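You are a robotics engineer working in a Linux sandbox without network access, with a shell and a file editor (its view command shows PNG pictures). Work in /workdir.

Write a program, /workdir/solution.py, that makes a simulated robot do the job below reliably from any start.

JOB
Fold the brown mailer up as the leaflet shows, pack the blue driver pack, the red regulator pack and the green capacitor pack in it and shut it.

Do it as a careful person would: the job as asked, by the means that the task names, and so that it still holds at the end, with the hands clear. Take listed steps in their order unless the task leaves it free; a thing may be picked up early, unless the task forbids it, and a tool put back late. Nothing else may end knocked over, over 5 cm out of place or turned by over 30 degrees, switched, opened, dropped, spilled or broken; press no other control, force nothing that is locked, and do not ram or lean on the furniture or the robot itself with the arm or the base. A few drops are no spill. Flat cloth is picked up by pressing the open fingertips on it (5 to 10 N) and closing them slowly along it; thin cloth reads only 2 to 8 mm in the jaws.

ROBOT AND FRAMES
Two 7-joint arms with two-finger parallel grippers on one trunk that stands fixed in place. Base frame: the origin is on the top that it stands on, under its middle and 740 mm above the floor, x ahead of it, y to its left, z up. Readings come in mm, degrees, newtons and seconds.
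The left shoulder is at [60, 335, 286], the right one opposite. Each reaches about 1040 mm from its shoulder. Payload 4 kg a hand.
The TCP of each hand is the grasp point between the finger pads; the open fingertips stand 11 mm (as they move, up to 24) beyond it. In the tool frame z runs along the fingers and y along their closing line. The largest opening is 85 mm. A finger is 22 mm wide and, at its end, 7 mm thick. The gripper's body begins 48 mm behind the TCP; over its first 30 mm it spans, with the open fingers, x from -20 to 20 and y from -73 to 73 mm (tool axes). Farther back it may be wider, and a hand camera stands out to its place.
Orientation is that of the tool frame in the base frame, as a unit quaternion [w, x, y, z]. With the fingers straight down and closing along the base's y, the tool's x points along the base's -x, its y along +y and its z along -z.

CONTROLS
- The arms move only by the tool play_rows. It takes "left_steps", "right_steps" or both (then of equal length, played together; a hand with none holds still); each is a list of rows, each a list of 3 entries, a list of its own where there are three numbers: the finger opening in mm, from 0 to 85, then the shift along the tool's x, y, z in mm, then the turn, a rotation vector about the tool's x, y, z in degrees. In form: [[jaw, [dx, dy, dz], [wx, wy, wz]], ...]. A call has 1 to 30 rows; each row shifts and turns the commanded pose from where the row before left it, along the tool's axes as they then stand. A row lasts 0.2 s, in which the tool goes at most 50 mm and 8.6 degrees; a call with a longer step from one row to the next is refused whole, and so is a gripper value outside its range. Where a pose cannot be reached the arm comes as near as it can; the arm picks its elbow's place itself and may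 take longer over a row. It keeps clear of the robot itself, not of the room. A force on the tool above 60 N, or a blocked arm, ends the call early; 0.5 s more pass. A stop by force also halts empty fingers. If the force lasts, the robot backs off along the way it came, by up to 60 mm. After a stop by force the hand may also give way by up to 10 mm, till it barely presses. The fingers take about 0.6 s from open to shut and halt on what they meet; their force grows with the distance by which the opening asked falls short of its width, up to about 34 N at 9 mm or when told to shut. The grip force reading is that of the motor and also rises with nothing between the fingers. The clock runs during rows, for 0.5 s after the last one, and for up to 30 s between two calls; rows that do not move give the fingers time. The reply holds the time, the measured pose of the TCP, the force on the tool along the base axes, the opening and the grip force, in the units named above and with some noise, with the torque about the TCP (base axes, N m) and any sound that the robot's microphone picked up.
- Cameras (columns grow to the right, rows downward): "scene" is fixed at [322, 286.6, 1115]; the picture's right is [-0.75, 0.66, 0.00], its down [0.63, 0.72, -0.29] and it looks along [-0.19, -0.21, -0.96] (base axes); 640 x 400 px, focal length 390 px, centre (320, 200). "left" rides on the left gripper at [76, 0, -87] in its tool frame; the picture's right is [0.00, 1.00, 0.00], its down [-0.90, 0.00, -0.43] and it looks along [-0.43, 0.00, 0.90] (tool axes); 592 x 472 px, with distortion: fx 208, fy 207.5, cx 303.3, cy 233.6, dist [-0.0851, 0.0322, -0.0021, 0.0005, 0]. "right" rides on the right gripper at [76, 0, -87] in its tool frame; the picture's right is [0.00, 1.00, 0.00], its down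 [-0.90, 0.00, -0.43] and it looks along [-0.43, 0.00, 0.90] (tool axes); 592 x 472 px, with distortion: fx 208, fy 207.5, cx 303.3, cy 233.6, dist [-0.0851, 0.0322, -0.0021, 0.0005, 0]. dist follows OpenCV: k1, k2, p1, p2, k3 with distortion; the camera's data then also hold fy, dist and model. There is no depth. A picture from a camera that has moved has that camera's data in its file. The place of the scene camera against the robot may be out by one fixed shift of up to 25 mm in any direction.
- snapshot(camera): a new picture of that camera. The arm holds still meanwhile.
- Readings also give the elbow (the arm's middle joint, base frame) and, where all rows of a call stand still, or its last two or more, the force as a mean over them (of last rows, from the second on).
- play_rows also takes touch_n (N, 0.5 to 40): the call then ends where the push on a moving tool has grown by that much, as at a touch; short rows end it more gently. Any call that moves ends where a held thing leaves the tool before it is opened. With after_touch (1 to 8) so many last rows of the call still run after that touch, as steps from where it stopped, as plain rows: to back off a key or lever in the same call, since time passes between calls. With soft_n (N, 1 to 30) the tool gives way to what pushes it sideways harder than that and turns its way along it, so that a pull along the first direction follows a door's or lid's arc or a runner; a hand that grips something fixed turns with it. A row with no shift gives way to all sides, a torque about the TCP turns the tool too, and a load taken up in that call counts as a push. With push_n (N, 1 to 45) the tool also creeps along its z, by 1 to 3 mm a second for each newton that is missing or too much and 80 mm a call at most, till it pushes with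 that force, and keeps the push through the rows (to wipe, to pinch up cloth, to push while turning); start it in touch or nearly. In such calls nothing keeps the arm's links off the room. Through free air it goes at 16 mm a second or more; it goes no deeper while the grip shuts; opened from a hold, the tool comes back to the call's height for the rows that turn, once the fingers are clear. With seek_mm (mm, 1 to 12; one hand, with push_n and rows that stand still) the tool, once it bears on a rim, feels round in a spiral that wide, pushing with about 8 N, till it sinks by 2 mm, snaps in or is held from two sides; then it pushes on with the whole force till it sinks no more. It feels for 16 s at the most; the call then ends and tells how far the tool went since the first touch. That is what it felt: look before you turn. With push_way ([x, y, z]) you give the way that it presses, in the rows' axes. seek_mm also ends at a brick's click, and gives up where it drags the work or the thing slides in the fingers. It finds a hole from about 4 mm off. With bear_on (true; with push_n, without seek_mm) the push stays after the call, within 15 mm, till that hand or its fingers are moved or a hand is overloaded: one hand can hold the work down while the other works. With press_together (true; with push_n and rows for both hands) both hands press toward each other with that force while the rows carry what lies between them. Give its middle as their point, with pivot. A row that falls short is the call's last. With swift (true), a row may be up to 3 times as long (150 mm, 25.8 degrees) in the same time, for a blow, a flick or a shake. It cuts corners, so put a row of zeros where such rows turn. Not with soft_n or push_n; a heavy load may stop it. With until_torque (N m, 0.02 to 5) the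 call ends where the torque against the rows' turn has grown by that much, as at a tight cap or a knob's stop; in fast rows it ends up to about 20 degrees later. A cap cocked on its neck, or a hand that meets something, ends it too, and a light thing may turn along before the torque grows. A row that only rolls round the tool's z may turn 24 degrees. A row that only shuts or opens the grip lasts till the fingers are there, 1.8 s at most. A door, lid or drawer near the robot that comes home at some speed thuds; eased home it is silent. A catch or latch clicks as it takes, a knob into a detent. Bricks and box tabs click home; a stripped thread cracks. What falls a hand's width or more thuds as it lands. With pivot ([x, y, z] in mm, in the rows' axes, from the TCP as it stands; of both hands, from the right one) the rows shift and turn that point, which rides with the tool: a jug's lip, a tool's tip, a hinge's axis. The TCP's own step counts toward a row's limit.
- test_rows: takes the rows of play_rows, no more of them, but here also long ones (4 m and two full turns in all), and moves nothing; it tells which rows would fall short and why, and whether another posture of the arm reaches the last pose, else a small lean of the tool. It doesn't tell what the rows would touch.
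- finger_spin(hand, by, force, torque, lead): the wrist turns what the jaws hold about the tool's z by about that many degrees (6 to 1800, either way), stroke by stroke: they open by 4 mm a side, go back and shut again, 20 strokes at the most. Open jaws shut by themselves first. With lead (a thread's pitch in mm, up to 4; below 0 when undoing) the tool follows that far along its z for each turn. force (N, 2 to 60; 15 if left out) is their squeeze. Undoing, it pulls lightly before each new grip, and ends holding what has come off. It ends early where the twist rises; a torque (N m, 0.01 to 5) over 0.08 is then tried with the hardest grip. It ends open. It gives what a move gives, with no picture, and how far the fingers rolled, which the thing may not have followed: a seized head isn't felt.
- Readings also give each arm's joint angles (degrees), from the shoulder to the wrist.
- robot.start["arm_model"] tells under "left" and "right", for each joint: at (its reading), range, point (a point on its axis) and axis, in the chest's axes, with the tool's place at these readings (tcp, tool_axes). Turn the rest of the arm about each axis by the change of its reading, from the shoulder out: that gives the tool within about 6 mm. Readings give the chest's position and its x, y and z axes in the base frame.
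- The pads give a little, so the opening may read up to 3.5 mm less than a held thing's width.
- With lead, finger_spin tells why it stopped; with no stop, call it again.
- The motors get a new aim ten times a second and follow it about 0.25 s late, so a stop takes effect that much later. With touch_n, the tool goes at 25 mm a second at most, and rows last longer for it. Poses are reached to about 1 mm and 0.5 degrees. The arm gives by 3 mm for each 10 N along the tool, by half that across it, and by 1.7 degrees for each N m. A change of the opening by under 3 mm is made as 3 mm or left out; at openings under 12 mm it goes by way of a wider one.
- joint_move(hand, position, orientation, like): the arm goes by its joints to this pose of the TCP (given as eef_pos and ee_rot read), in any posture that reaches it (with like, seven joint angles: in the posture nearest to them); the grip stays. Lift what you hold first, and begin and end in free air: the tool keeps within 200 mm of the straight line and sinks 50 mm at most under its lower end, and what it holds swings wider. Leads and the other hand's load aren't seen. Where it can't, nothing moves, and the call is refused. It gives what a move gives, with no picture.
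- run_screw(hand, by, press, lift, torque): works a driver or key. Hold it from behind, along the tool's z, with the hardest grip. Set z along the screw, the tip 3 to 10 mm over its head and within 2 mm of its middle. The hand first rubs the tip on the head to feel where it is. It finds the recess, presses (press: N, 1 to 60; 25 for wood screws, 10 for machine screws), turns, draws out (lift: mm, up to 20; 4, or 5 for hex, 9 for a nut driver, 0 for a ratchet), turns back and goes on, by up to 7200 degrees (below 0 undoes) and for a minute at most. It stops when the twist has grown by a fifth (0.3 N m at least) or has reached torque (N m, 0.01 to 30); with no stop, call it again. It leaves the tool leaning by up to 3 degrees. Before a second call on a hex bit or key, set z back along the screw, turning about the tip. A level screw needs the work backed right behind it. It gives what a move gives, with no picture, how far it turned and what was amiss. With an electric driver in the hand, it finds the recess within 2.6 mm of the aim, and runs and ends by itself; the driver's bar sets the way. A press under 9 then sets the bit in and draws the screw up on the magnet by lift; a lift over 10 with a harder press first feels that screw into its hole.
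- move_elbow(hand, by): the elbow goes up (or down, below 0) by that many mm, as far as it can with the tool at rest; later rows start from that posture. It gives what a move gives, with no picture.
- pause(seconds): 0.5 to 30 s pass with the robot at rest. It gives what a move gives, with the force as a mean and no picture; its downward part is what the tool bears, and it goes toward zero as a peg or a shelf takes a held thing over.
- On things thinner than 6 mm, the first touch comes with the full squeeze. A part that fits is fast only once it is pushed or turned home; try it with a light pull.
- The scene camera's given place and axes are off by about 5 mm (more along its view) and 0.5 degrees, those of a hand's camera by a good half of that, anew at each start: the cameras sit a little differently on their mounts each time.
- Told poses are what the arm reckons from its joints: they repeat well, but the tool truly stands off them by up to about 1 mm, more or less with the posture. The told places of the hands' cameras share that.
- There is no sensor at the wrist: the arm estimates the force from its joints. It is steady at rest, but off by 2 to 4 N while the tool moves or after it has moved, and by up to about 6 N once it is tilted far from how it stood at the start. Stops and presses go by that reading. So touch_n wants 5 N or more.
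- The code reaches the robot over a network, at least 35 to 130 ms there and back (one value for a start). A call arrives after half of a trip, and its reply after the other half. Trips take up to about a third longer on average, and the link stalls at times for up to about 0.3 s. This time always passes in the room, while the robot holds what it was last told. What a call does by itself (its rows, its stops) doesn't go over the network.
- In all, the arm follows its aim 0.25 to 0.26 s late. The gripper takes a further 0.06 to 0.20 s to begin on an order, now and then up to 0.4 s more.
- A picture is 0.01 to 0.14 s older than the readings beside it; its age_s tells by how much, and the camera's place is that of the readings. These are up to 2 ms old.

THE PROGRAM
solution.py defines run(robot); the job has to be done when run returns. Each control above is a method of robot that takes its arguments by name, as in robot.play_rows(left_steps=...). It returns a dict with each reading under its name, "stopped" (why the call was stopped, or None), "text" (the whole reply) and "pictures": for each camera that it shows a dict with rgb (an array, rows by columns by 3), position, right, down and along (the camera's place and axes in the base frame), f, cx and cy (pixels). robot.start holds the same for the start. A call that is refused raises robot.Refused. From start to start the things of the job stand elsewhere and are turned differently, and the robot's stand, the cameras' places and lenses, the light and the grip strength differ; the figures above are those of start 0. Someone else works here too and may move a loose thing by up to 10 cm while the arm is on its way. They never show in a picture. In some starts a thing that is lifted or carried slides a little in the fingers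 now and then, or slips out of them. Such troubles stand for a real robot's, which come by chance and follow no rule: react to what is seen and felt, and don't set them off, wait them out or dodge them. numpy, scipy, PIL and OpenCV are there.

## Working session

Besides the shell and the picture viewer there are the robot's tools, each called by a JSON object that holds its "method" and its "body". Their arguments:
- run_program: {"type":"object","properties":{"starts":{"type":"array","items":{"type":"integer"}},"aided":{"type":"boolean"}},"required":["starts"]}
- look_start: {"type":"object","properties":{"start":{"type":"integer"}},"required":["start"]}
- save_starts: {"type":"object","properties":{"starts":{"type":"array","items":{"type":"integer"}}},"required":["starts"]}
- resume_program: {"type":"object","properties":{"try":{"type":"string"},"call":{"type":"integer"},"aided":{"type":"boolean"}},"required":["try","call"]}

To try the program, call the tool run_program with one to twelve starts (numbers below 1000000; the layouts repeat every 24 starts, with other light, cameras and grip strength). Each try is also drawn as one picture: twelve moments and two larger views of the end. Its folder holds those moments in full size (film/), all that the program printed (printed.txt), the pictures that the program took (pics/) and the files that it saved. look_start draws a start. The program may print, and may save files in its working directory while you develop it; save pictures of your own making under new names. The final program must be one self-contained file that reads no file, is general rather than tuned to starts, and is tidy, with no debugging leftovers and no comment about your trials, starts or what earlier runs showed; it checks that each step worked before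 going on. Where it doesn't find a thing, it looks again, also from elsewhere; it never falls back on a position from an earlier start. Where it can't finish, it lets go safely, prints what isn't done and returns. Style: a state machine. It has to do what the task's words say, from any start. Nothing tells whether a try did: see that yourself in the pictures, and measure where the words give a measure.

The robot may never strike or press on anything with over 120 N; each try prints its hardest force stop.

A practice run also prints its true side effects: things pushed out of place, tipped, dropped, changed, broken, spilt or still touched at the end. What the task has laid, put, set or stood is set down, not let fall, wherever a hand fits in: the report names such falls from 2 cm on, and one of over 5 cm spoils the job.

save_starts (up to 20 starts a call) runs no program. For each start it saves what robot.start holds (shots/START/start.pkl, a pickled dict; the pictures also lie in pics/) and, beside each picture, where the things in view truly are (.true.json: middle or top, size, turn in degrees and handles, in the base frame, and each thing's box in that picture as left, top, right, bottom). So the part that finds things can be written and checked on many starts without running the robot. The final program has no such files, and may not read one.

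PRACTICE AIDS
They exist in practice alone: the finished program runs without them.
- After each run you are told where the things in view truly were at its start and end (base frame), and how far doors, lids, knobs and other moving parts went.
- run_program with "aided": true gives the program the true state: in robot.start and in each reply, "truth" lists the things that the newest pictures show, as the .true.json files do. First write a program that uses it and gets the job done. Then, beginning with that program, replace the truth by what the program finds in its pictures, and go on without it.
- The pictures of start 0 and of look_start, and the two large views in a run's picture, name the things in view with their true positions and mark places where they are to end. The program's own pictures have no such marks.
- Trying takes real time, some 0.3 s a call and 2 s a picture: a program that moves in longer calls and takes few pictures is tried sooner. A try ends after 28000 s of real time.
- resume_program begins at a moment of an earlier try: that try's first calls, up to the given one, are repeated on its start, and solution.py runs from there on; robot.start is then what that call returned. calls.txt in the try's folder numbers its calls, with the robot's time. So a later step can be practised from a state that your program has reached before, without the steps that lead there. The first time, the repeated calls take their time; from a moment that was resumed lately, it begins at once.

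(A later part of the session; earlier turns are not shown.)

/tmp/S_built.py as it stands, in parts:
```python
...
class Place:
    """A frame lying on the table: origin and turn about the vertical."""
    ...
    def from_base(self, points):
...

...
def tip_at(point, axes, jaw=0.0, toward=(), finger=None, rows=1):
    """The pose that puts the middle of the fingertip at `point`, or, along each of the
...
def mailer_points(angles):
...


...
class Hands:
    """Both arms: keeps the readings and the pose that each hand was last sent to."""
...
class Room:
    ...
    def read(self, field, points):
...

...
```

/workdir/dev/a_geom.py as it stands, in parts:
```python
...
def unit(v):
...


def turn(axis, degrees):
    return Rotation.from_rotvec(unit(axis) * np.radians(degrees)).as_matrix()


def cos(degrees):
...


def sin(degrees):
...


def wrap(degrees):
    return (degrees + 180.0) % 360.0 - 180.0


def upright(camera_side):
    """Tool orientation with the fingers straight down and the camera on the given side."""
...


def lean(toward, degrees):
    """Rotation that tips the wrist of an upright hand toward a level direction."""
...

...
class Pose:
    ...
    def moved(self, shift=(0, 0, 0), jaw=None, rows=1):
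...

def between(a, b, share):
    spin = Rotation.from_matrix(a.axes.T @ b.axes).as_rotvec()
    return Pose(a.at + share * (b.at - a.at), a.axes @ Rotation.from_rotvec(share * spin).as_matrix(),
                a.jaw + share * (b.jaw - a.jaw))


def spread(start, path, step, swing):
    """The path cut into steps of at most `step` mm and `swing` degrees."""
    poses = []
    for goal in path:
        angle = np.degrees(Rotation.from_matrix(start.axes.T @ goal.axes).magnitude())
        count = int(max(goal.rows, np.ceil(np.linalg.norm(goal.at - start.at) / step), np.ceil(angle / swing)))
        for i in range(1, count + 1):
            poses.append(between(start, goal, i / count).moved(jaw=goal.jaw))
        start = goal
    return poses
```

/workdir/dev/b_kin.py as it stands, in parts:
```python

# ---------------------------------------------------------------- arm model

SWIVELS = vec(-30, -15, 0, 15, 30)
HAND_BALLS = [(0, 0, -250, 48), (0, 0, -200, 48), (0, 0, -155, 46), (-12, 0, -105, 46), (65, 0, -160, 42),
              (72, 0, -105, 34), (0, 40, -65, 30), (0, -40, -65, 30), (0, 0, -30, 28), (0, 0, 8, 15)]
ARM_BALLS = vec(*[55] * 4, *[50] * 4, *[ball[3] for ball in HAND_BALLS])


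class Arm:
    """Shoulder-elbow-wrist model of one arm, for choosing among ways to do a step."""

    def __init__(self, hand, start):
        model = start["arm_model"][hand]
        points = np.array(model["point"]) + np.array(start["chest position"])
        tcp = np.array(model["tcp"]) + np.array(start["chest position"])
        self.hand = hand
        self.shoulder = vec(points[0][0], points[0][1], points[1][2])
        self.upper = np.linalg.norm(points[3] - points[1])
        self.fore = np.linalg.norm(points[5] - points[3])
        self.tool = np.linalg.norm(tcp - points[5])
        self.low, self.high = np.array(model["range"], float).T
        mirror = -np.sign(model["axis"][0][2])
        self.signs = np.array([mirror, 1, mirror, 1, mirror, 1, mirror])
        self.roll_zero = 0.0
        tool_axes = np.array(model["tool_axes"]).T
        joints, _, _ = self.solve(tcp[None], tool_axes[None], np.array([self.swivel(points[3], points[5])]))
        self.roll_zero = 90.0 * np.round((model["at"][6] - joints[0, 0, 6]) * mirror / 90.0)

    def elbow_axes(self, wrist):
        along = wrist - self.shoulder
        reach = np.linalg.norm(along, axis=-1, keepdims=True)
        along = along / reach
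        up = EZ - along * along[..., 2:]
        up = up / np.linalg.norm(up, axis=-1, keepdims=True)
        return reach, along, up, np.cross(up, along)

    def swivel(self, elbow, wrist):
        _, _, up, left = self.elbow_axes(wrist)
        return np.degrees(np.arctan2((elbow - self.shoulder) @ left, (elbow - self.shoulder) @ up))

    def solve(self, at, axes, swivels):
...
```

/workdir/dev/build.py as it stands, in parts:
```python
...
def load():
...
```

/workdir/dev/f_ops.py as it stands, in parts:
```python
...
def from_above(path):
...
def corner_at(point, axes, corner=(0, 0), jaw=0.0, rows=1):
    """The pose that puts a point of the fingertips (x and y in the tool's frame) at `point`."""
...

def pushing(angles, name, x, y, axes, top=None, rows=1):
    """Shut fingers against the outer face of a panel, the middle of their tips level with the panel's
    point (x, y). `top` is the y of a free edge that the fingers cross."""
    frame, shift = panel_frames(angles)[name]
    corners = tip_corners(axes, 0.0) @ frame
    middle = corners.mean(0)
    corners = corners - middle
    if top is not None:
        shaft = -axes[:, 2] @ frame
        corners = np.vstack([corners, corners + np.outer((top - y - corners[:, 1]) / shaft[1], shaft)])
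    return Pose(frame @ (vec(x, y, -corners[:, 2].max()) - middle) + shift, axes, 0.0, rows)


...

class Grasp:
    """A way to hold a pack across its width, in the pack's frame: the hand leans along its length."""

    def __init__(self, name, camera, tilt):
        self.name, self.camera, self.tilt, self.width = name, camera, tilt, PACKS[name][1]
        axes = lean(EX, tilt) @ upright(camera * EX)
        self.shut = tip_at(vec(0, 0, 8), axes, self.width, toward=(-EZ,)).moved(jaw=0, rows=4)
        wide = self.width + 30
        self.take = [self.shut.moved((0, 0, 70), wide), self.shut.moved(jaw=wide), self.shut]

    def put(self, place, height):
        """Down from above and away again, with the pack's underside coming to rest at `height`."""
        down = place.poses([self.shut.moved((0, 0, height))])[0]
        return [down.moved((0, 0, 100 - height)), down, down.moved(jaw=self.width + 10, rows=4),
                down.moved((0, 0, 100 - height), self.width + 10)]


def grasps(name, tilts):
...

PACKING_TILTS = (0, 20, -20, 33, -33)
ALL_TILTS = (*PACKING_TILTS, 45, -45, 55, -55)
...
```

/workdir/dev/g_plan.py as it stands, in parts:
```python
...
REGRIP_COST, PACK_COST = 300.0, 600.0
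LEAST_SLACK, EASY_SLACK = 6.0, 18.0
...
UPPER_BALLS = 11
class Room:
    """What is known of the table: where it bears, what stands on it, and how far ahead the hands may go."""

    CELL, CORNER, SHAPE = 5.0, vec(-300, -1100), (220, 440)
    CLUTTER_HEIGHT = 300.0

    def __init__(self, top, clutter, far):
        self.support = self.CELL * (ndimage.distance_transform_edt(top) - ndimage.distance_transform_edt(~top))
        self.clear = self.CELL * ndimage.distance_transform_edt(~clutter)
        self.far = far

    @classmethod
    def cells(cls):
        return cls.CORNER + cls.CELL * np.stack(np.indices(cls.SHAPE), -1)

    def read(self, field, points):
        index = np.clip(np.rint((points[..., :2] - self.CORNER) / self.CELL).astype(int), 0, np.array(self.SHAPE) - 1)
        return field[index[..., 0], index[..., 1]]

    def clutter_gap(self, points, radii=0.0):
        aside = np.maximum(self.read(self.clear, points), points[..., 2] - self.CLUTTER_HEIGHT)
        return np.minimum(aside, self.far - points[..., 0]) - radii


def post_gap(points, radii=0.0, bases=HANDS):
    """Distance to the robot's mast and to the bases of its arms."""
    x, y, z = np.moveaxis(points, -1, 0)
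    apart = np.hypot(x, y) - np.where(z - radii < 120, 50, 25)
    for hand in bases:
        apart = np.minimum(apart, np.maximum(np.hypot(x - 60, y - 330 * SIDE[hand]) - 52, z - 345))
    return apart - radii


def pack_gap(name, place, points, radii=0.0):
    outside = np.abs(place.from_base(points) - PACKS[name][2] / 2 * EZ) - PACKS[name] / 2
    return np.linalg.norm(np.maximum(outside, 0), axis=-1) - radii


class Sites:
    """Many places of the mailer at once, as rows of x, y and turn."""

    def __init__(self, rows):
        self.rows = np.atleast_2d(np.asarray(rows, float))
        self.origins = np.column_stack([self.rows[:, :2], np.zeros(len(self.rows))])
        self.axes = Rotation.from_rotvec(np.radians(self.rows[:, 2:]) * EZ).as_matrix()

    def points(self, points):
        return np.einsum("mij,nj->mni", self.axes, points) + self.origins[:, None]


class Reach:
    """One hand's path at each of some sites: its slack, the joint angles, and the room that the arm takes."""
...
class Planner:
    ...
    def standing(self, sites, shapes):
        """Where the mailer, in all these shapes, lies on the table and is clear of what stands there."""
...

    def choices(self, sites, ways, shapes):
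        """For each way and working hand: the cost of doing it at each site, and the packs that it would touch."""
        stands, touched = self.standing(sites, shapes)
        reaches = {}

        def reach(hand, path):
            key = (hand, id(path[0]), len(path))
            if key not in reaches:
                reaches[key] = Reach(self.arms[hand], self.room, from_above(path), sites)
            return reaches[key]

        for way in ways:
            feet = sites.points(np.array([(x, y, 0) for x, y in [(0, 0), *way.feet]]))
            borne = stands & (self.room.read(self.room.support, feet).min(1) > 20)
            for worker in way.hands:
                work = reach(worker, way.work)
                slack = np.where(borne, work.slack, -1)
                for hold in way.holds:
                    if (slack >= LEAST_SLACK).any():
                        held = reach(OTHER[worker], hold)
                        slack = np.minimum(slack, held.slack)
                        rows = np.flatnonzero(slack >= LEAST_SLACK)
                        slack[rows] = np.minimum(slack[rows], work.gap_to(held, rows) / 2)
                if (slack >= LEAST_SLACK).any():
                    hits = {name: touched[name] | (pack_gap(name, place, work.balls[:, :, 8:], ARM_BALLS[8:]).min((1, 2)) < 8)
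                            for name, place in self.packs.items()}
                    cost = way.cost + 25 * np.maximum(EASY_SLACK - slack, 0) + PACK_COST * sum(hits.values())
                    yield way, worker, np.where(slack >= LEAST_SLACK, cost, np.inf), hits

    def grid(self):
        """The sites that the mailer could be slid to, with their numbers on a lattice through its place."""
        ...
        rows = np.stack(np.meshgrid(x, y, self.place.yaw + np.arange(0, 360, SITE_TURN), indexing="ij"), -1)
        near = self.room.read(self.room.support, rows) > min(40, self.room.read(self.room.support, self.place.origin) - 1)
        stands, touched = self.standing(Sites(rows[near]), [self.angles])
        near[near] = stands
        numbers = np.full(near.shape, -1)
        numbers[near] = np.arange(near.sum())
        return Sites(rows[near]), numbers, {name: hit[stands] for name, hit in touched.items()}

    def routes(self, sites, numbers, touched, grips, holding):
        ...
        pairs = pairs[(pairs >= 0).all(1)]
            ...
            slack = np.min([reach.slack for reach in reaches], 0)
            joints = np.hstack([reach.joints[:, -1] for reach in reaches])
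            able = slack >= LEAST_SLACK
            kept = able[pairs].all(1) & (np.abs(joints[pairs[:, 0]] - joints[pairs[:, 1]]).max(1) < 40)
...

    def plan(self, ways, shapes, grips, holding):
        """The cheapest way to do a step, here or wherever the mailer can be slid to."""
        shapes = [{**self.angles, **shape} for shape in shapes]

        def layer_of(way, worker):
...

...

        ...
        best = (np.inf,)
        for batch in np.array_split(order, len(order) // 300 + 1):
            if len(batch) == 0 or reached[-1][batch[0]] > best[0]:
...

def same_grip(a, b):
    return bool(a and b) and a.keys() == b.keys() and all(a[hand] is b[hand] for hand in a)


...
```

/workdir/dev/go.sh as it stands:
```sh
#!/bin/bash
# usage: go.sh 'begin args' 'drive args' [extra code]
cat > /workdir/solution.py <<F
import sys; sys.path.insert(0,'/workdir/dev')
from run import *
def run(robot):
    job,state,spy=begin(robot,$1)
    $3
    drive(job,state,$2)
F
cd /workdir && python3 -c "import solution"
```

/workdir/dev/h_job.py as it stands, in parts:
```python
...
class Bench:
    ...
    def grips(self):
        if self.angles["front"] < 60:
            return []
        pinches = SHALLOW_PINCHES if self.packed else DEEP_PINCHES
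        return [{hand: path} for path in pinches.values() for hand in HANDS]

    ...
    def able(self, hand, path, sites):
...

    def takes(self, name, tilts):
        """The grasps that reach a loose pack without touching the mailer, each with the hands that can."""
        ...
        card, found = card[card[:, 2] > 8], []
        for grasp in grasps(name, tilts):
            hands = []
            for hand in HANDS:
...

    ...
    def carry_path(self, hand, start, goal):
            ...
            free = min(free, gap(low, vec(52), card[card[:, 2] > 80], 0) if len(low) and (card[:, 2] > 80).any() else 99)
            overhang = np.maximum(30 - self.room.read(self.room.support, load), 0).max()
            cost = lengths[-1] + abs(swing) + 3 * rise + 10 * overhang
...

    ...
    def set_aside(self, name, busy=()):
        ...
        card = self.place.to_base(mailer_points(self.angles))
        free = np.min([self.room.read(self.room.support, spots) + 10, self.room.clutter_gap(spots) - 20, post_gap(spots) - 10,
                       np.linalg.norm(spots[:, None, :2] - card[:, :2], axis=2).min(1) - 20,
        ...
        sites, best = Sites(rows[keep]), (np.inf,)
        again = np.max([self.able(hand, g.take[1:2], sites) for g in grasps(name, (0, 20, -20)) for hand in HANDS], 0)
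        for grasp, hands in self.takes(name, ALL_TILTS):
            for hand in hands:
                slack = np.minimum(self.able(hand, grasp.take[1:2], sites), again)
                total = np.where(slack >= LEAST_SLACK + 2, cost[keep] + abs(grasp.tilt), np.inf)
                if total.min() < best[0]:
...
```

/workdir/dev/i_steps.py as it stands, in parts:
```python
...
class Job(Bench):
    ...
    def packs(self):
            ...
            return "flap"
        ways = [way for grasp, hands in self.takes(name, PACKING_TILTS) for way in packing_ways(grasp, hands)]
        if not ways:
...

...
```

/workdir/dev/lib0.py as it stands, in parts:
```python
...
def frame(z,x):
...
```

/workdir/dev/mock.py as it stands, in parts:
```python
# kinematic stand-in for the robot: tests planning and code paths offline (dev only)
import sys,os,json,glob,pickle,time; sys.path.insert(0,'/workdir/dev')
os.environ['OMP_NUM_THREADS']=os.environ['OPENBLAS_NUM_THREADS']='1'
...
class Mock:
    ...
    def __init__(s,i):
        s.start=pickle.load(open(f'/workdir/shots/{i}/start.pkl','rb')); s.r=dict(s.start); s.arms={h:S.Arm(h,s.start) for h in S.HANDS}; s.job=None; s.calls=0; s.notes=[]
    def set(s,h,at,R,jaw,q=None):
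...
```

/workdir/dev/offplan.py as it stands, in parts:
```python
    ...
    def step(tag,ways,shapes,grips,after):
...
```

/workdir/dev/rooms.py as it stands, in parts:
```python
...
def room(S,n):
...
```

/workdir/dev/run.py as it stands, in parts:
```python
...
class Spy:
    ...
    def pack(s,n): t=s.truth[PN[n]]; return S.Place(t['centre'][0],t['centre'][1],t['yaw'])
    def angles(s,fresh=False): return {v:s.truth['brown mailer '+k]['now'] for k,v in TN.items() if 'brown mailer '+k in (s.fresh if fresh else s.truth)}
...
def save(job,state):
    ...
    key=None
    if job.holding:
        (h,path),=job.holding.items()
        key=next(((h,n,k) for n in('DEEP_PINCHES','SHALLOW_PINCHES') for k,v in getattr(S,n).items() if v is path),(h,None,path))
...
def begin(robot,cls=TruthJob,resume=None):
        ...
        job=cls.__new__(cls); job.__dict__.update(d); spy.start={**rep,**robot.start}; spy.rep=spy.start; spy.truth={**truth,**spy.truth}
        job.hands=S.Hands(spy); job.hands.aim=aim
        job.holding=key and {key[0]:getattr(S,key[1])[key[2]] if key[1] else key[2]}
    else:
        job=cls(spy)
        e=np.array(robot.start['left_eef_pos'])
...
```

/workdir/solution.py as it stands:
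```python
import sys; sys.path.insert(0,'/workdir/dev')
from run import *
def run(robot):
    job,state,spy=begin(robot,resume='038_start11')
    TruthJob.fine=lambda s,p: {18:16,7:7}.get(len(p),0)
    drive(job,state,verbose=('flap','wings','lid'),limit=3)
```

```bash
cd /workdir && cp -r dev old/dev_ctx4 && python3 - <<'E'
p='dev/a_geom.py'; s=open(p).read()
s=s.replace('''def turn(axis, degrees):''','''def dot(a, b):
    return a[..., 0] * b[..., 0] + a[..., 1] * b[..., 1] + a[..., 2] * b[..., 2]


def turn(axis, degrees):''')
s=s.replace("    return (degrees + 180.0) % 360.0 - 180.0","    return degrees - 360.0 * np.rint(degrees / 360.0)")
s=s.replace('''def between(a, b, share):''','''def angle_between(a, b):
    return np.degrees(np.arccos(np.clip((np.sum(a.axes * b.axes) - 1) / 2, -1, 1)))


def between(a, b, share):''')
s=s.replace('''        angle = np.degrees(Rotation.from_matrix(start.axes.T @ goal.axes).magnitude())
''','''        angle = angle_between(start, goal)
''')
open(p,'w').write(s)
open('dev/b_kin.py','w').write('''

# ---------------------------------------------------------------- arm model

SWIVELS = np.float32([0, -15, 15, -30, 30])
HAND_BALLS = np.float32([(0, 0, -250, 48), (0, 0, -200, 48), (0, 0, -155, 46), (-12, 0, -105, 46), (65, 0, -160, 42),
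                         (72, 0, -105, 34), (0, 40, -65, 30), (0, -40, -65, 30), (0, 0, -30, 28), (0, 0, 8, 15)])
ARM_BALLS = np.float32([*[55] * 4, *[50] * 4, *HAND_BALLS[:, 3]])


def bearing(y, x):
    return np.degrees(np.arctan2(y, x))


def unwound(angles, period):
    """Angles along the last axis with their jumps by whole periods taken out."""
    jumps = np.rint(np.diff(angles, prepend=angles[..., :1]) / period)
    return angles - period * np.cumsum(jumps, -1)


class Arm:
    """Shoulder-elbow-wrist model of one arm, for choosing among ways to do a step."""

    def __init__(self, hand, start):
        model = start["arm_model"][hand]
        points = np.array(model["point"]) + np.array(start["chest position"])
        tcp = np.array(model["tcp"]) + np.array(start["chest position"])
        self.hand = hand
        self.shoulder = np.float32([points[0][0], points[0][1], points[1][2]])
        self.upper, self.fore, self.tool = (float(np.linalg.norm(b - a)) for a, b in
                                            ((points[1], points[3]), (points[3], points[5]), (points[5], tcp)))
        self.limits = [float(high) for _, high in model["range"]]
        self.mirror = -float(np.sign(model["axis"][0][2]))
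        x, y, _ = np.array(model["tool_axes"]) @ (points[5] - points[3])
        self.roll_zero = 90.0 * round((model["at"][6] * self.mirror - bearing(y, -x)) / 90.0 + 2 * (model["at"][5] < 0))

    def follow(self, at, axes):
        """For m paths of n poses each: the least slack to the joints' limits (degrees) with the best
        swivel of the elbow, and the joint angles, elbows and wrists along the way."""
        at, axes = np.float32(at), np.float32(axes)
        wrist = at - self.tool * axes[..., 2]
        reach = np.sqrt(dot(wrist - self.shoulder, wrist - self.shoulder))
        along = (wrist - self.shoulder) / reach[..., None]
        left = np.stack([-along[..., 1], along[..., 0], 0 * reach], -1) / np.hypot(along[..., :1], along[..., 1:2])
        up = np.cross(along, left)
        first, second = (np.arccos(np.clip((a ** 2 + reach ** 2 - b ** 2) / (2 * a * reach), -1, 1))
                         for a, b in ((self.upper, self.fore), (self.fore, self.upper)))
        bend, c, s = np.degrees(first + second), np.cos(second), np.sin(second)
        rise, sway = cos(SWIVELS)[:, None, None], sin(SWIVELS)[:, None, None]
        x, y, z = ([dot(axes[..., i], way) for way in (along, up, left)] for i in range(3))
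        fore_x, fore_y, fore_z = (c * t[0] - s * (rise * t[1] + sway * t[2]) for t in (x, y, z))
        plain = bearing(rise * z[2] - sway * z[1], -c * (rise * z[1] + sway * z[2]) - s * z[0])
        roll = unwound(plain, 180)
        roll -= 180 * np.sign(roll[..., :1]) * (np.abs(roll[..., :1]) > 125)
        flips = np.rint((roll - plain) / 180)
        pitch = np.degrees(np.arccos(np.clip(fore_z, -1, 1)))
        spin = unwound(wrap(bearing(fore_y, -fore_x) + self.roll_zero + 180 * flips), 360)
        slack = np.minimum.reduce([self.limits[4] - np.abs(roll), self.limits[5] - pitch, self.limits[6] - np.abs(spin),
                                   75 - np.abs(np.diff(roll, prepend=roll[..., :1]))]).min(2)
        slack = np.minimum(slack, np.minimum(2 * (self.limits[3] - bend), bend - 10).min(1)) - np.abs(SWIVELS)[:, None] / 4
        best = np.minimum(slack, 25).argmax(0)
        pick = best, np.arange(len(at))
        out = rise[best] * up + sway[best] * left
        upper = np.cos(first)[..., None] * along + np.sin(first)[..., None] * out
        joints = np.stack([*self.shoulder_joints(upper, np.cross(out, along)), bend, self.mirror * roll[pick],
                           pitch[pick] * (1 - 2 * (flips[pick] % 2)), self.mirror * spin[pick]], -1)
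        return slack[pick], joints, self.shoulder + self.upper * upper, wrist

    def shoulder_joints(self, upper, hinge):
        """The first three joint angles, from the directions of the upper arm and of the elbow's axis."""
        across = upper[..., 0] * hinge[..., 1] - upper[..., 1] * hinge[..., 0]
        sign = np.where(across < 0, -1, 1)
        return (-self.mirror * bearing(sign * upper[..., 1], sign * upper[..., 0]),
                sign * np.degrees(np.arccos(np.clip(upper[..., 2], -1, 1))),
                self.mirror * bearing(sign * hinge[..., 2], sign * across))

    def balls(self, at, axes, elbow, wrist):
        """Centres of the balls (radii in ARM_BALLS) that cover the arm and its hand."""
        upper = [self.shoulder + share * (elbow - self.shoulder) for share in (0.4, 0.6, 0.8, 1.0)]
        fore = [elbow + share * (wrist - elbow) for share in (0.25, 0.5, 0.75, 1.0)]
        hand = at[..., None, :] + HAND_BALLS[:, :3] @ np.swapaxes(axes, -1, -2)
        return np.concatenate([np.stack(upper + fore, -2), hand], -2, dtype=np.float32)


def sampled(path):
    """Places and axes at even steps along a path."""
    poses = path[:1]
    dense = spread(path[0], [p.moved() for p in path[1:]], 110.0, 20.0)
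    for pose, following in zip(dense, dense[1:] + [None]):
        if following is None or np.linalg.norm(following.at - poses[-1].at) / 60 + angle_between(following, poses[-1]) / 20 > 1:
            poses.append(pose)
    return np.array([p.at for p in poses]), np.array([p.axes for p in poses])


def gap(centres, radii, other_centres, other_radii):
    """Least distance between two sets of balls, over the last two axes of each."""
    apart = np.sqrt(sum((centres[..., :, None, i] - other_centres[..., None, :, i]) ** 2 for i in range(3)))
    return (apart - radii[:, None] - other_radii).min((-1, -2))
''')
E
cat > tmp/c2.py <<'E'
import sys,pickle,time; sys.path.insert(0,'/workdir/dev')
import numpy as np, build, types
from scipy.spatial.transform import Rotation as Ro
S=build.load()
O=types.ModuleType('O'); exec(open('/workdir/old/dev_ctx4/a_geom.py').read()+open('/workdir/old/dev_ctx4/b_kin.py').read(),O.__dict__)
np.set_printoptions(precision=0,suppress=True,linewidth=200)
for i in range(24):
    st=pickle.load(open(f'/workdir/shots/{i}/start.pkl','rb'))
    for h in S.HANDS:
        a,b=S.Arm(h,st),O.Arm(h,st)
        if abs(S.wrap(a.roll_zero-b.roll_zero))>1 or i==0: print(i,h,a.roll_zero,b.roll_zero,a.limits,a.mirror)
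rng=np.random.default_rng(0)
at=rng.uniform([100,-500,20],[500,100,330],(3000,1,3)); R=np.array([[S.lean(S.unit([*rng.normal(size=2),0]),rng.uniform(0,50))@S.upright(rng.normal(size=2))] for _ in range(3000)])
s1,j1,e1,w1=a.follow(at,R); s2,j2,e2,w2=b.follow(at,R)
same=np.abs(e1-e2).max((1,2))<1
print(same.mean(),np.abs(s1-s2)[same&(s2>0)&(np.abs(j2[:,0,2])<90)].max()); k=same&(np.abs(j2[:,0,2])<90); print(np.abs(j1-j2)[k&(s2>0)].max((0,1)))
k=same&(np.abs(j2[:,0,2])>90); print(j1[k][:3,0],j2[k][:3,0])
at=np.repeat(at,20,1); R=np.repeat(R,20,1)
for f in(a,b): t=time.time(); f.follow(at,R); print(time.time()-t)
E
python3 tmp/c2.py
```

```text
0 left -180.0 -180.0 [175.0, 126.0, 175.0, 145.0, 175.0, 117.0, 175.0] 1.0
0 right -180.0 -180.0 [175.0, 126.0, 175.0, 145.0, 175.0, 117.0, 175.0] -1.0
0.865 117.38510861539294
[ 0.  0. 14. 59. 14.  0.  0.]
[[ -31.  -10.  -63.  106.  -11.   77. -145.]
 [  55.  -29.   24.  124.    4.   69.  148.]
 [ -33.   -7.    0.  155.  -20.   52.   36.]] [[ 149.   10.  117.  106.  -11.   77. -145.]
 [-125.   29. -156.  124.    4.   69.  148.]
 [ 147.    7.  180.  155.  -20.   52.   36.]]
0.030024051666259766
0.36618852615356445
```

```bash
cd /workdir && cat >> tmp/c2.py <<'E'
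k=same&(s2>0)&(np.abs(j2[:,0,2])<90)&(np.abs(j1-j2).max((1,2))>1); print(k.sum(), j1[k][:4,0], j2[k][:4,0], s1[k][:4], s2[k][:4], np.linalg.norm(w1[k][:4,0]-a.shoulder,axis=1))
E
python3 tmp/c2.py | tail -9
```

```text
 [  55.  -29.   24.  124.    4.   69.  148.]
 [ -33.   -7.    0.  155.  -20.   52.   36.]] [[ 149.   10.  117.  106.  -11.   77. -145.]
 [-125.   29. -156.  124.    4.   69.  148.]
 [ 147.    7.  180.  155.  -20.   52.   36.]]
0.034494876861572266
0.49115562438964844
2 [[ -45.   26.   -0.  180.   17.  -67.   17.]
 [-140.   19.   -0.  180.  -32.   21.  164.]] [[ -45.   26.   -0.  121.   17.  -67.   17.]
 [-140.   19.   14.  126.  -18.   21.  164.]] [-70. -70.] [47. 11.] [48. 52.]
```

```bash
cd /workdir && python3 - <<'E'
import glob,json,pickle,numpy as np
for i in range(24):
    T={}
    for f in glob.glob(f'shots/{i}/pics/*.true.json'):
        for t in json.load(open(f))['things']: T[t['name']]=t
    st=pickle.load(open(f'shots/{i}/start.pkl','rb'))
    f=lambda n:'%4d,%4d,%4d'%(*T[n]['centre'][:2],T[n]['yaw']) if n in T else '      -       '
    print('%2d'%i,'M',f('brown mailer'),'| r',f('red regulator pack'),'| g',f('green capacitor pack'),'| b',f('blue driver pack'),'| L',f('leaflet'),'|',[ (n,[int(v) for v in T[n]['centre']]) for n in T if 'mailer' not in n and 'pack' not in n and n!='leaflet'])
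E
python3 dev/maps2.py; cat dev/maps2.py | head -30
```

```text
 0 M  181,  98,  71 | r  234, 477, 129 | g   15,-207, -74 | b  194,-206,  -6 | L       -        | []
 1 M  133, -49, -87 | r  333,-305,-164 | g  239, 219,-104 | b  270, 323, -20 | L  475, 315, -79 | []
 2 M  151,  -6,-104 | r  179,-416, 180 | g  214, 363,  48 | b   55, 206,   1 | L  428, 330, -85 | []
 3 M  280,-150, 123 | r       -        | g  145,-556,-153 | b  231,-439, 179 | L       -        | []
 4 M  197, 367,-100 | r  228,  41, 120 | g  306, 679,  46 | b   46, 730, -81 | L  512, 729, -93 | [('card divider', [202, -200, 48]), ('grid tote', [180, -430, 36])]
 5 M  340,-168,  80 | r  173, 149,-174 | g  278,-595, -70 | b  115,-560,  48 | L       -        | []
 6 M  214, -44,  60 | r  159, 314,  70 | g  211,-464,  47 | b  262,-316, -36 | L       -        | []
 7 M  212,-130,  59 | r  166, 235, -24 | g  183,-492,-156 | b  230,-384, -45 | L       -        | []
 8 M  237, 100,  80 | r  184, 428, 153 | g  287,-204, -93 | b   40,-153, -53 | L       -        | []
 9 M  163, -75,  55 | r  214, 319,-162 | g  188,-354,-173 | b  269,-309, -85 | L       -        | []
10 M  180,  61,  97 | r  260, 390, -81 | g   70,-165, 145 | b  188,-295, -60 | L       -        | []
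11 M  339,-232,  74 | r  211, 110, -47 | g  168,-468,  17 | b  101,-596,  -9 | L       -        | []
12 M  240,  62,  73 | r  204, 362,-163 | g   71,-169,  85 | b  211,-263, -22 | L       -        | []
13 M  209, 103,  82 | r  199, 391, -12 | g  117,-184, -64 | b  291,-188, 175 | L       -        | []
14 M  224, -24,  94 | r   60, 197,-151 | g   27,-234,  12 | b  238,-349, -61 | L       -        | []
15 M  326,-115,  73 | r  290, 200,  14 | g  230,-424,  29 | b  369,-366,-146 | L       -        | []
16 M  265,   9,  84 | r       -        | g    7,-230,  42 | b  219,-319, 160 | L       -        | []
17 M  248,  -1,  77 | r  369, 340, -89 | g  194,-334,  -9 | b  242,-440,-122 | L       -        | []
18 M  230,  90, 103 | r  191, 392,-125 | g  379,-121, 168 | b  236,-225,-169 | L       -        | [('card divider', [242, 650, 48])]
19 M  199,  78,  63 | r  243, 395,  67 | g  238,-211,  79 | b  333,-301,-167 | L       -        | []
20 M  271, -34,  83 | r  256, 312,  97 | g   50,-224, 136 | b  185,-341,  27 | L       -        | []
21 M  169,-119,  70 | r  165, 248, 165 | g  208,-432,-167 | b  325,-407,-167 | L       -        | []
22 M  196, -93,  76 | r   70, 150,  -1 | g       -        | b  212,-385,-114 | L       -        | []
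23 M  212,  46, 124 | r  197, 326, 137 | g  163,-273,  62 | b  277,-274,  52 | L       -        | []
0 br(181,98,71) bl(194,-206,-6) re(234,477,129) gr(15,-207,-74)
1 br(133,-49,-87) bl(270,323,-20) re(333,-305,-164) gr(239,219,-104)
2 br(151,-6,-104) bl(55,206,1) re(179,-416,180) gr(214,363,48)
3 br(280,-150,123) bl(231,-439,179) red  missing gr(145,-556,-153)
4 br(197,367,-100) bl(46,730,-81) re(228,41,120) gr(306,679,46)
5 br(340,-168,80) bl(115,-560,48) re(173,149,-174) gr(278,-595,-70)
6 br(214,-44,60) bl(262,-316,-36) re(159,314,70) gr(211,-464,47)
7 br(212,-130,59) bl(230,-384,-45) re(166,235,-24) gr(183,-492,-156)
8 br(237,100,80) bl(40,-153,-53) re(184,428,153) gr(287,-204,-93)
9 br(163,-75,55) bl(269,-309,-85) re(214,319,-162) gr(188,-354,-173)
10 br(180,61,97) bl(188,-295,-60) re(260,390,-81) gr(70,-165,145)
11 br(339,-232,74) bl(101,-596,-9) re(211,110,-47) gr(168,-468,17)
12 br(240,62,73) bl(211,-263,-22) re(204,362,-163) gr(71,-169,85)
13 br(209,103,82) bl(291,-188,175) re(199,391,-12) gr(117,-184,-64)
14 br(224,-24,94) bl(238,-349,-61) re(60,197,-151) gr(27,-234,12)
15 br(326,-115,73) bl(369,-366,-146) re(290,200,14) gr(230,-424,29)
16 br(265,9,84) bl(219,-319,160) red  missing gr(7,-230,42)
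17 br(248,-1,77) bl(242,-440,-122) re(369,340,-89) gr(194,-334,-9)
18 br(230,90,103) bl(236,-225,-169) re(191,392,-125) gr(379,-121,168)
19 br(199,78,63) bl(333,-301,-167) re(243,395,67) gr(238,-211,79)
20 br(271,-34,83) bl(185,-341,27) re(256,312,97) gr(50,-224,136)
21 br(169,-119,70) bl(325,-407,-167) re(165,248,165) gr(208,-432,-167)
22 br(196,-93,76) bl(212,-385,-114) re(70,150,-1) gree missing
23 br(212,46,124) bl(277,-274,52) re(197,326,137) gr(163,-273,62)
(1296, 1440, 3)
import sys,json,glob; sys.path.insert(0,'dev')
from vis0 import *; from lib0 import *
tiles=[]
OUT=[(95,-126),(150,-123),(150,-61),(237,-54),(237,54),(150,61),(150,123),(87,128),(146,180),(146,215),(87,236),(83,303)]
OUT=np.array(OUT+[(-x,y) for x,y in OUT[::-1]],float)
for i in range(24):
    d=pickle.load(open(f'shots/{i}/start.pkl','rb'))
    T={}
    for f in glob.glob(f'shots/{i}/pics/*.true.json'):
        for t in json.load(open(f))['things']: T[t['name']]=t
    s=0.24
    M=Rz(-90)
    im=ortho(d['pictures']['scene'],V(0,0,0),M,-750,750,-250,650,s,0).copy()
    im=np.clip(im*(90/np.median(im[im.sum(2)>0])),0,255).astype('uint8')
    px=lambda x,y:(int((750-y)*s),int((650-x)*s))
    for x in (300,400): cv2.line(im,px(x,750),px(x,-750),(255,255,0) if x==400 else (255,0,255),1)
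    for c,r in(((0,0),45),((60,330),48),((60,-330),48)): cv2.circle(im,px(*c),int(r*s),(255,0,0),1)
    line=str(i)
    for n,col in(('brown mailer',(255,255,255)),('blue driver pack',(80,160,255)),('red regulator pack',(255,60,60)),('green capacitor pack',(0,255,0))):
        if n not in T: line+=' %s missing'%n[:4]; continue
        t=T[n]; line+=' %s(%d,%d,%d)'%(n[:2],t['centre'][0],t['centre'][1],t['yaw'])
        P=OUT if n[1]=='r' and n[0]=='b' else np.array([(-1,-1),(1,-1),(1,1),(-1,1)])*np.array(t['size'][:2])/2
        P=P@Rz(t['yaw'])[:2,:2].T+t['centre'][:2]
        cv2.polylines(im,[np.array([px(*p) for p in P])],True,col,1)
    print(line)
    cv2.putText(im,str(i),(5,18),0,0.6,(255,255,255),2)
    tiles.append(im)
m=np.vstack([np.hstack(tiles[4*r:4*r+4]) for r in range(6)])
cv2.imwrite('tmp/a.png',m[:,:,::-1]); print(m.shape)
```

View /workdir/tmp/a.png

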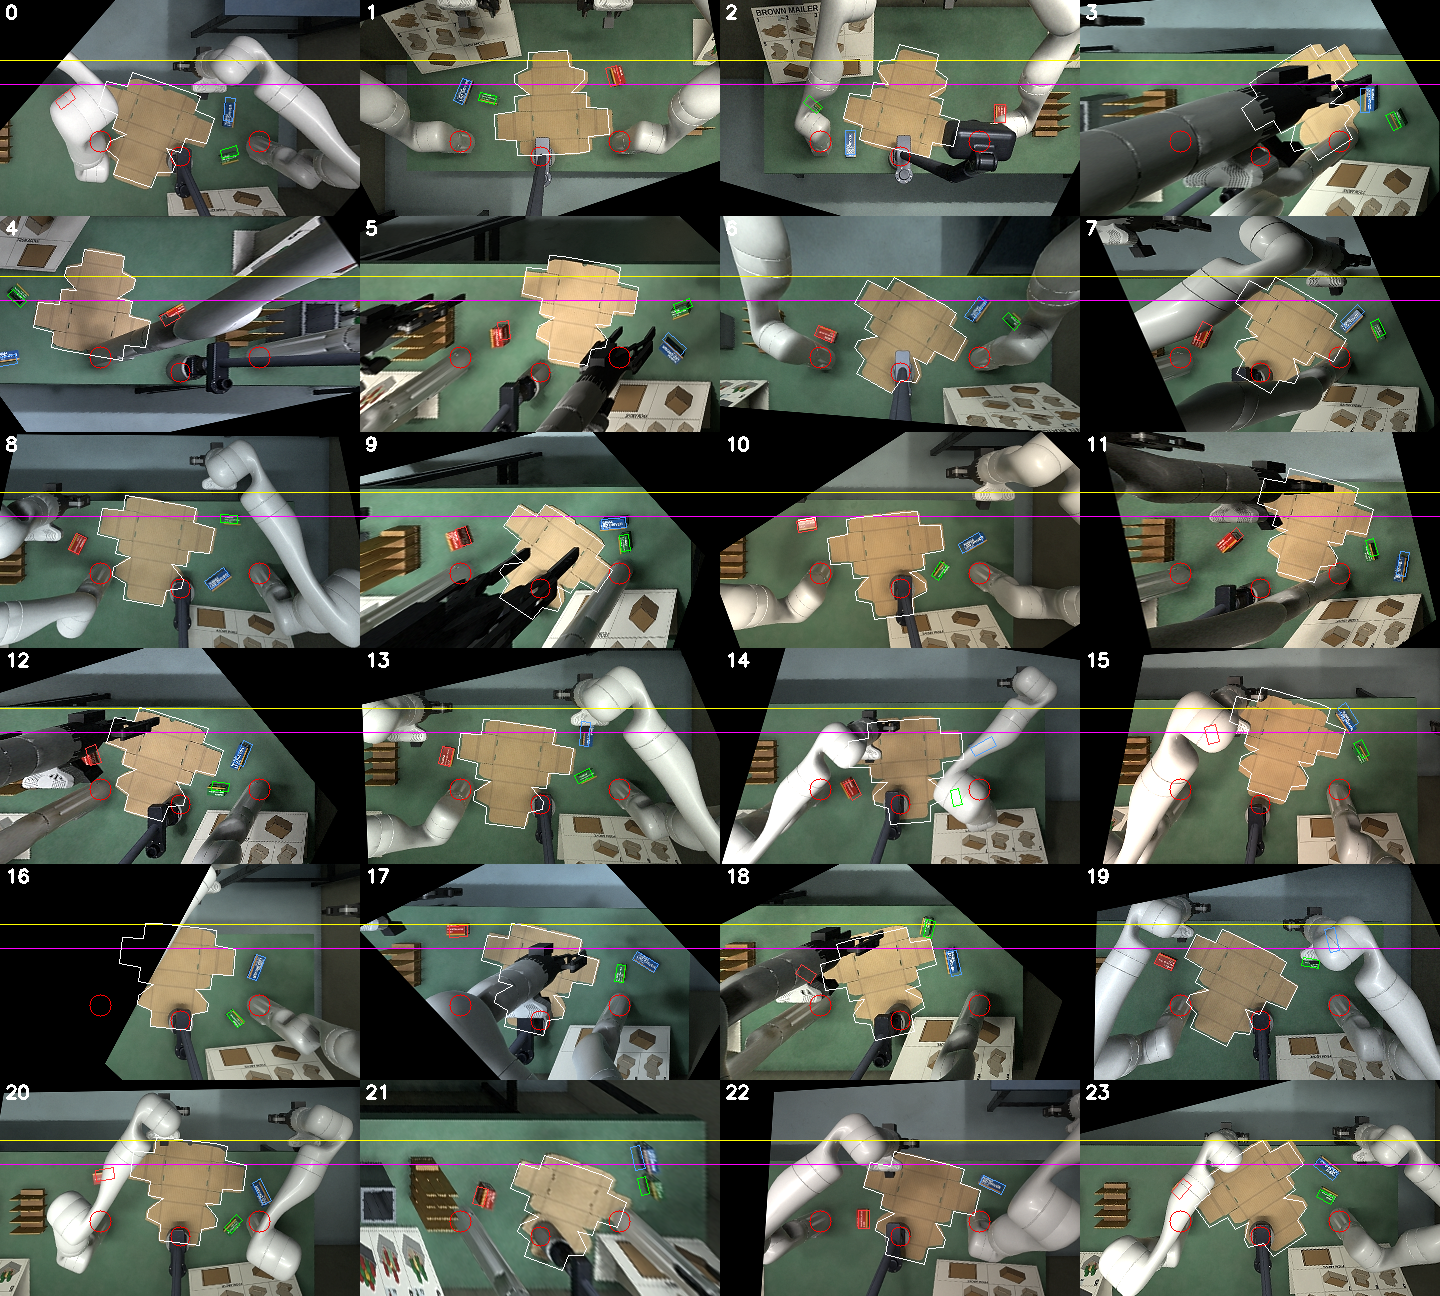

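```bash
cd /workdir && python3 - <<'E'
p='dev/g_plan.py'; s=open(p).read()
a=s.index("    def read(self, field, points):"); b=s.index("    def grid(self):")
s=s[:a]+'''    @classmethod
    def index(cls, points):
        i, j = (np.clip((points[..., k] - float(cls.CORNER[k])) / cls.CELL + 0.5, 0, cls.SHAPE[k] - 1).astype(np.int32)
                for k in (0, 1))
        return i * cls.SHAPE[1] + j

    def bearing(self, points):
        """How far inside the table's edge these points are."""
        return self.support.take(self.index(points))

    def clutter_gap(self, points, radii=0.0):
        aside = np.maximum(self.clear.take(self.index(points)), points[..., 2] - self.CLUTTER_HEIGHT)
        return np.minimum(aside, self.far - points[..., 0]) - radii


def post_gap(points, radii=0.0, bases=HANDS):
    """Distance to the robot's mast and to the bases of its arms."""
    x, y, z = np.moveaxis(points, -1, 0)
    apart = np.sqrt(x ** 2 + y ** 2) - 25 - np.float32(25) * (z - radii < 120)
    for hand in bases:
        apart = np.minimum(apart, np.maximum(np.sqrt((x - 60) ** 2 + (y - 330 * SIDE[hand]) ** 2) - 52, z - 345))
    return apart - radii


def pack_gap(name, place, points, radii=0.0):
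    outside = np.maximum(np.abs(place.from_base(points) - PACKS[name][2] / 2 * EZ) - PACKS[name] / 2, 0)
    return np.sqrt(dot(outside, outside)) - radii


class Sites:
    """Many places of the mailer at once, as rows of x, y and turn."""

    def __init__(self, rows):
        self.rows = np.atleast_2d(np.asarray(rows, float))
        self.origins = np.float32(self.rows * (1, 1, 0))
        c, s = cos(self.rows[:, 2]), sin(self.rows[:, 2])
        self.axes = np.float32([[c, -s, 0 * c], [s, c, 0 * c], [0 * c, 0 * c, 0 * c + 1]]).transpose(2, 0, 1)

    def points(self, points):
        return np.float32(points) @ self.axes.transpose(0, 2, 1) + self.origins[:, None]


class Reach:
    """One hand's path at each of some sites: its slack, the joint angles, and the room that the arm takes."""

    def __init__(self, arm, room, path, sites):
        at, axes = sampled(path)
        at, axes = sites.points(at), sites.axes[:, None] @ np.float32(axes)
        self.slack, self.joints, elbow, wrist = arm.follow(at, axes)
        rows = np.flatnonzero(self.slack >= LEAST_SLACK)
        balls = arm.balls(at[rows], axes[rows], elbow[rows], wrist[rows])
        free = np.minimum(room.clutter_gap(balls, ARM_BALLS), post_gap(balls, ARM_BALLS, [OTHER[arm.hand]]))
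        own = post_gap(balls[:, :, 8:], ARM_BALLS[8:], [arm.hand])
        self.slack[rows] = np.minimum(self.slack[rows], np.minimum(free.min((1, 2)), own.min((1, 2))) / 2)
        self.balls = np.zeros((len(at), *balls.shape[1:]), np.float32)
        self.balls[rows] = balls
        self.lowest = int(at[0, :, 2].argmin())

    def gap_to(self, other, rows):
        """Between either arm and all of the other, which is at its lowest; the ways themselves keep
        the two grippers apart."""
        mine, theirs = self.balls[rows], other.balls[rows, other.lowest][:, None]
        upper, lower = slice(UPPER_BALLS), slice(UPPER_BALLS, None)
        return np.minimum(gap(mine[..., upper, :], ARM_BALLS[upper], theirs, ARM_BALLS),
                          gap(mine[..., lower, :], ARM_BALLS[lower], theirs[..., upper, :], ARM_BALLS[upper])).min(1)


class Plan:
    """The way, the hand that does the work, the drags (grip, places) before it, and the packs in the way."""

    def __init__(self, way, worker, drags, blocking):
        self.way, self.worker, self.drags, self.blocking = way, worker, drags, blocking


class Planner:
    def __init__(self, arms, room, place, angles, packs):
        self.arms, self.room, self.place, self.angles = arms, room, place, angles
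        self.here = Sites([place.x, place.y, place.yaw])
        cells = Room.cells()
        self.posts = post_gap(cells)
        self.packs = {name: pack_gap(name, at, cells) for name, at in packs.items()}

    def margins(self, sites, points):
        """How well the mailer lies on the table and clears what stands there, and its distance to each pack."""
        corners = sites.points([(x, y, 0) for x in (-HALF_LENGTH, HALF_LENGTH) for y in (-HALF_WIDTH, HALF_WIDTH)])
        placed = sites.points(points)
        cells = Room.index(placed)
        return (np.column_stack([self.room.bearing(corners).min(1) + 20,
                                 np.minimum(self.room.clear.take(cells), self.room.far - placed[..., 0]).min(1) - 15,
                                 self.posts.take(cells[:, points[:, 2] > 6]).min(1, initial=99) - 10]),
                {name: apart.take(cells[:, points[:, 2] < 35]).min(1) for name, apart in self.packs.items()})

    def choices(self, sites, ways, points):
        """For each way and working hand: the cost of doing it at each site, and the packs that it would touch."""
        margins, apart = self.margins(sites, points)
        stands = np.flatnonzero((margins >= 0).all(1))
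        count, sites, reaches = len(margins), Sites(sites.rows[stands]), {}

        def reach(hand, path):
            key = (hand, id(path[0]), len(path))
            if key not in reaches:
                reaches[key] = Reach(self.arms[hand], self.room, from_above(path), sites)
            return reaches[key]

        for way, worker in [(way, worker) for way in ways for worker in way.hands if len(stands)]:
            work = reach(worker, way.work)
            borne = self.room.bearing(sites.points([(x, y, 0) for x, y in [(0, 0), *way.feet]])).min(1) > 20
            slack = np.where(borne, work.slack, -1)
            rows = np.flatnonzero(slack >= LEAST_SLACK)
            for hold in way.holds:
                if len(rows):
                    held = reach(OTHER[worker], hold)
                    rows = rows[held.slack[rows] >= LEAST_SLACK]
                    slack[rows] = np.minimum.reduce([slack[rows], held.slack[rows], work.gap_to(held, rows) / 2])
                    rows = rows[slack[rows] >= LEAST_SLACK]
            if len(rows):
                balls, radii = work.balls[rows, :, 8:], ARM_BALLS[8:]
                cells, over = Room.index(balls), np.maximum(balls[..., 2] - 22, 0)
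                hits = {name: apart[name] < 18 for name in self.packs}
                for name, field in self.packs.items():
                    hits[name][stands[rows]] |= (np.hypot(field.take(cells), over) - radii).min((1, 2)) < 8
                cost = np.full(count, np.inf)
                cost[stands[rows]] = way.cost + 25 * np.maximum(EASY_SLACK - slack[rows], 0)
                yield way, worker, cost + PACK_COST * sum(hits.values()), hits

'''+s[b:]
s=s.replace('''        return cls.CORNER + cls.CELL * np.stack(np.indices(cls.SHAPE), -1)
''','''        return np.dstack([cls.CORNER + cls.CELL * np.stack(np.indices(cls.SHAPE), -1), np.zeros(cls.SHAPE)])
''')
s=s.replace("        self.far = far\n","        self.far = float(far)\n")
s=s.replace('''        near = self.room.read(self.room.support, rows) > min(40, self.room.read(self.room.support, self.place.origin) - 1)
        stands, touched = self.standing(Sites(rows[near]), [self.angles])
        near[near] = stands
''','''        near = self.room.bearing(rows) > min(40, self.room.bearing(self.place.origin) - 1)
        points = footprint([self.angles])
        (margins, apart), (now, apart_now) = self.margins(Sites(rows[near]), points), self.margins(self.here, points)
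        near[near] = stands = (margins >= np.minimum(now - 3, 0)).all(1)
''')
s=s.replace('''numbers, {name: hit[stands] for name, hit in touched.items()}''','''numbers, {name: apart[name][stands] < min(18, apart_now[name][0] - 3) for name in apart}''')
s=s.replace('''            joints = np.hstack([reach.joints[:, -1] for reach in reaches])
''','''            if len(reaches) == 2:
                rows = np.flatnonzero(slack >= LEAST_SLACK)
                slack[rows] = np.minimum(slack[rows], reaches[0].gap_to(reaches[1], rows) / 2)
            joints = np.hstack([reach.joints[:, -1, 3:] for reach in reaches])
''')
s=s.replace('''        shapes = [{**self.angles, **shape} for shape in shapes]
''','''        points = footprint([{**self.angles, **shape} for shape in shapes])
''').replace("ways, shapes):\n            if cost[0]","ways, points):\n            if cost[0]").replace("ways, shapes):\n                layer","ways, points):\n                layer")
s=s.replace("len(order) // 300 + 1","len(order) // 800 + 1")
s=s.replace('''def same_grip(a, b):''','''def footprint(shapes):
    """The points that the mailer takes up in all these shapes, thinned out."""
    points = np.vstack([mailer_points(shape) for shape in shapes])
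    cells = np.column_stack([np.rint(points[:, :2] / 8), np.digitize(points[:, 2], (6, 35))])
    return points[np.unique(cells, axis=0, return_index=True)[1]]


def same_grip(a, b):''')
open(p,'w').write(s)

p='dev/h_job.py'; s=open(p).read()
s=s.replace("self.room.read(self.room.support, load)","self.room.bearing(load)").replace("self.room.read(self.room.support, spots)","self.room.bearing(spots)")
s=s.replace('''        if self.angles["front"] < 60:
            return []
''','''        if self.angles["front"] < 60:
            return [{"left": NOTCHES[s, camera], "right": NOTCHES[-s, camera]} for s in (1, -1) for camera in (1, -1)]
''')
s=s.replace('''    def takes(self, name, tilts):''','''    def takes(self, name, choices):''').replace("        for grasp in grasps(name, tilts):\n            hands = []","        for grasp in choices:\n            hands = []")
s=s.replace('''self.takes(name, ALL_TILTS):
            for hand in hands:
                slack = np.minimum(self.able(hand, grasp.take[1:2], sites), again)
                total = np.where(slack >= LEAST_SLACK + 2, cost[keep] + abs(grasp.tilt), np.inf)''','''self.takes(name, grasps(name, ALL_TILTS)) or self.takes(name, awkward_grasps(name)):
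            for hand in hands:
                slack = np.minimum(self.able(hand, [grasp.shut], sites), again)
                total = np.where(slack >= LEAST_SLACK + 2, cost[keep] + abs(grasp.tilt) + abs(grasp.skew), np.inf)''')
s=s.replace("self.able(hand, g.take[1:2], sites)","self.able(hand, [g.shut], sites)")
open(p,'w').write(s)
p='dev/i_steps.py'; s=open(p).read()
s=s.replace("self.takes(name, PACKING_TILTS)","self.takes(name, grasps(name, PACKING_TILTS))")
open(p,'w').write(s)
p='dev/f_ops.py'; s=open(p).read()
a=s.index("class Grasp:"); b=s.index("    def put(self")
s=s[:a]+'''class Grasp:
    """A way to hold a pack across its width or by its ends, in the pack's frame. The hand leans along the
    pads; where it comes in askew, the shutting fingers turn the pack straight."""

    def __init__(self, name, camera, tilt, skew=0, by_ends=False):
        self.name, self.tilt, self.skew, self.width = name, tilt, skew, PACKS[name][0 if by_ends else 1]
        axes = turn(EZ, 90 * by_ends) @ lean(EX, tilt) @ upright(camera * EX)
        self.shut = tip_at(vec(0, 0, 8), axes, self.width, toward=(-EZ,)).moved(jaw=0, rows=4)
        wide = min(85, self.width + 30 + abs(skew))
        self.take = Place(0, 0, skew).poses([self.shut.moved((0, 0, 70), wide), self.shut.moved(jaw=wide), self.shut])

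'''+s[b:]
s=s.replace('''PACKING_TILTS = (0''','''def awkward_grasps(name):
    turns = [(skew, False) for skew in (20, -20, 38, -38)] + [(0, True)] * int(PACKS[name][0] < 80)
    return [Grasp(name, camera, tilt, *how) for tilt in ALL_TILTS for camera in (1, -1) for how in turns]


PACKING_TILTS = (0''')
s=s.replace('''def pushing(angles''','''def notch(side, camera):
    """Slides a fingertip into the notch between back ear and wing; one on each side carries the flat blank."""
    return [corner_at((side * x, y, z), upright(camera * side * EX), rows=rows)
            for x, y, z, rows in ((172, 138, 70, 1), (172, 138, 7, 1), (172, 138, -0.5, 2), (140, 134, -0.5, 2), (124, 132, -0.5, 3))]


NOTCHES = {(side, camera): notch(side, camera) for side in (1, -1) for camera in (1, -1)}


def pushing(angles''')
open(p,'w').write(s)
p='dev/rooms.py'; s=open(p).read()
open(p,'w').write(s)
E
grep -n "def bearing\|bearing(" dev/*.py | head -20; sed -i 's/self\.room\.bearing(/self.room.inside(/g; s/    def bearing(self, points):/    def inside(self, points):/' dev/g_plan.py dev/h_job.py; time python3 dev/mock.py 11 1
```

```text
dev/b_kin.py:11:def bearing(y, x):
dev/b_kin.py:35:        self.roll_zero = 90.0 * round((model["at"][6] * self.mirror - bearing(y, -x)) / 90.0 + 2 * (model["at"][5] < 0))
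dev/b_kin.py:52:        plain = bearing(rise * z[2] - sway * z[1], -c * (rise * z[1] + sway * z[2]) - s * z[0])
dev/b_kin.py:57:        spin = unwound(wrap(bearing(fore_y, -fore_x) + self.roll_zero + 180 * flips), 360)
dev/b_kin.py:73:        return (-self.mirror * bearing(sign * upper[..., 1], sign * upper[..., 0]),
dev/b_kin.py:75:                self.mirror * bearing(sign * hinge[..., 2], sign * across))
dev/g_plan.py:32:    def bearing(self, points):
dev/g_plan.py:113:        return (np.column_stack([self.room.bearing(corners).min(1) + 20,
dev/g_plan.py:132:            borne = self.room.bearing(sites.points([(x, y, 0) for x, y in [(0, 0), *way.feet]])).min(1) > 20
dev/g_plan.py:157:        near = self.room.bearing(rows) > min(40, self.room.bearing(self.place.origin) - 1)
dev/h_job.py:198:            overhang = np.maximum(30 - self.room.bearing(load), 0).max()
dev/h_job.py:236:        free = np.min([self.room.bearing(spots) + 10, self.room.clutter_gap(spots) - 20, post_gap(spots) - 10,
 1 t=536 calls=147 cpu=15 H[r>0,-510] fr:r2*1(293,-169,10) ba:r6*1(233,-89,-147) ea:r0*1(233,-109,146) ea:l0*2(393,-289,130) si:r0*1(253,-89,123) si:r1*1(293,-109,-57) pa:r1*1(293,-109,-102)J pa:r0 TROUBLE(packs) the blue pack cannot be moved
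11 t=597 calls=171 cpu=17  fr:r1 ba:l1*1(359,-252,-1) ea:r0*1(359,-232,-54) ea:l1*1(399,-212,-84) si:r0*1(379,-212,-76) si:r0*1(359,-192,82) pa:r0 pa:r0 pa:r0 fl:l6 wi:l9*1(359,-192,66) wi:r3*1(359,-192,89) li:r0*1(359,-192,164)
real	0m17.890s
user	0m30.104s
sys	0m1.821s
```

```bash
cd /workdir && python3 - <<'E'
p='dev/run.py'; s=open(p).read()
s=s.replace("        job.hands=S.Hands(spy); job.hands.aim=aim\n","""        job.hands=S.Hands(spy); job.hands.aim=aim
        st=pickle.load(open('/workdir/shots/%d/start.pkl'%job.layout,'rb')); job.arms={h:S.Arm(h,st) for h in S.HANDS}
        if isinstance(job,TruthJob): job.room=rooms.room(S,job.layout)
""")
s=s.replace("    if job.holding:\n","    if job.holding and len(job.holding)==1:\n")
open(p,'w').write(s)
E
dev/go.sh "resume='041_start11'" "verbose=('flap','wings','lid'),limit=3" "TruthJob.fine=lambda s,p: {18:16,7:7}.get(len(p),0)"; (nohup python3 dev/mock.py > tmp/mock.txt 2>&1 &)
```

```text
(no output)
```

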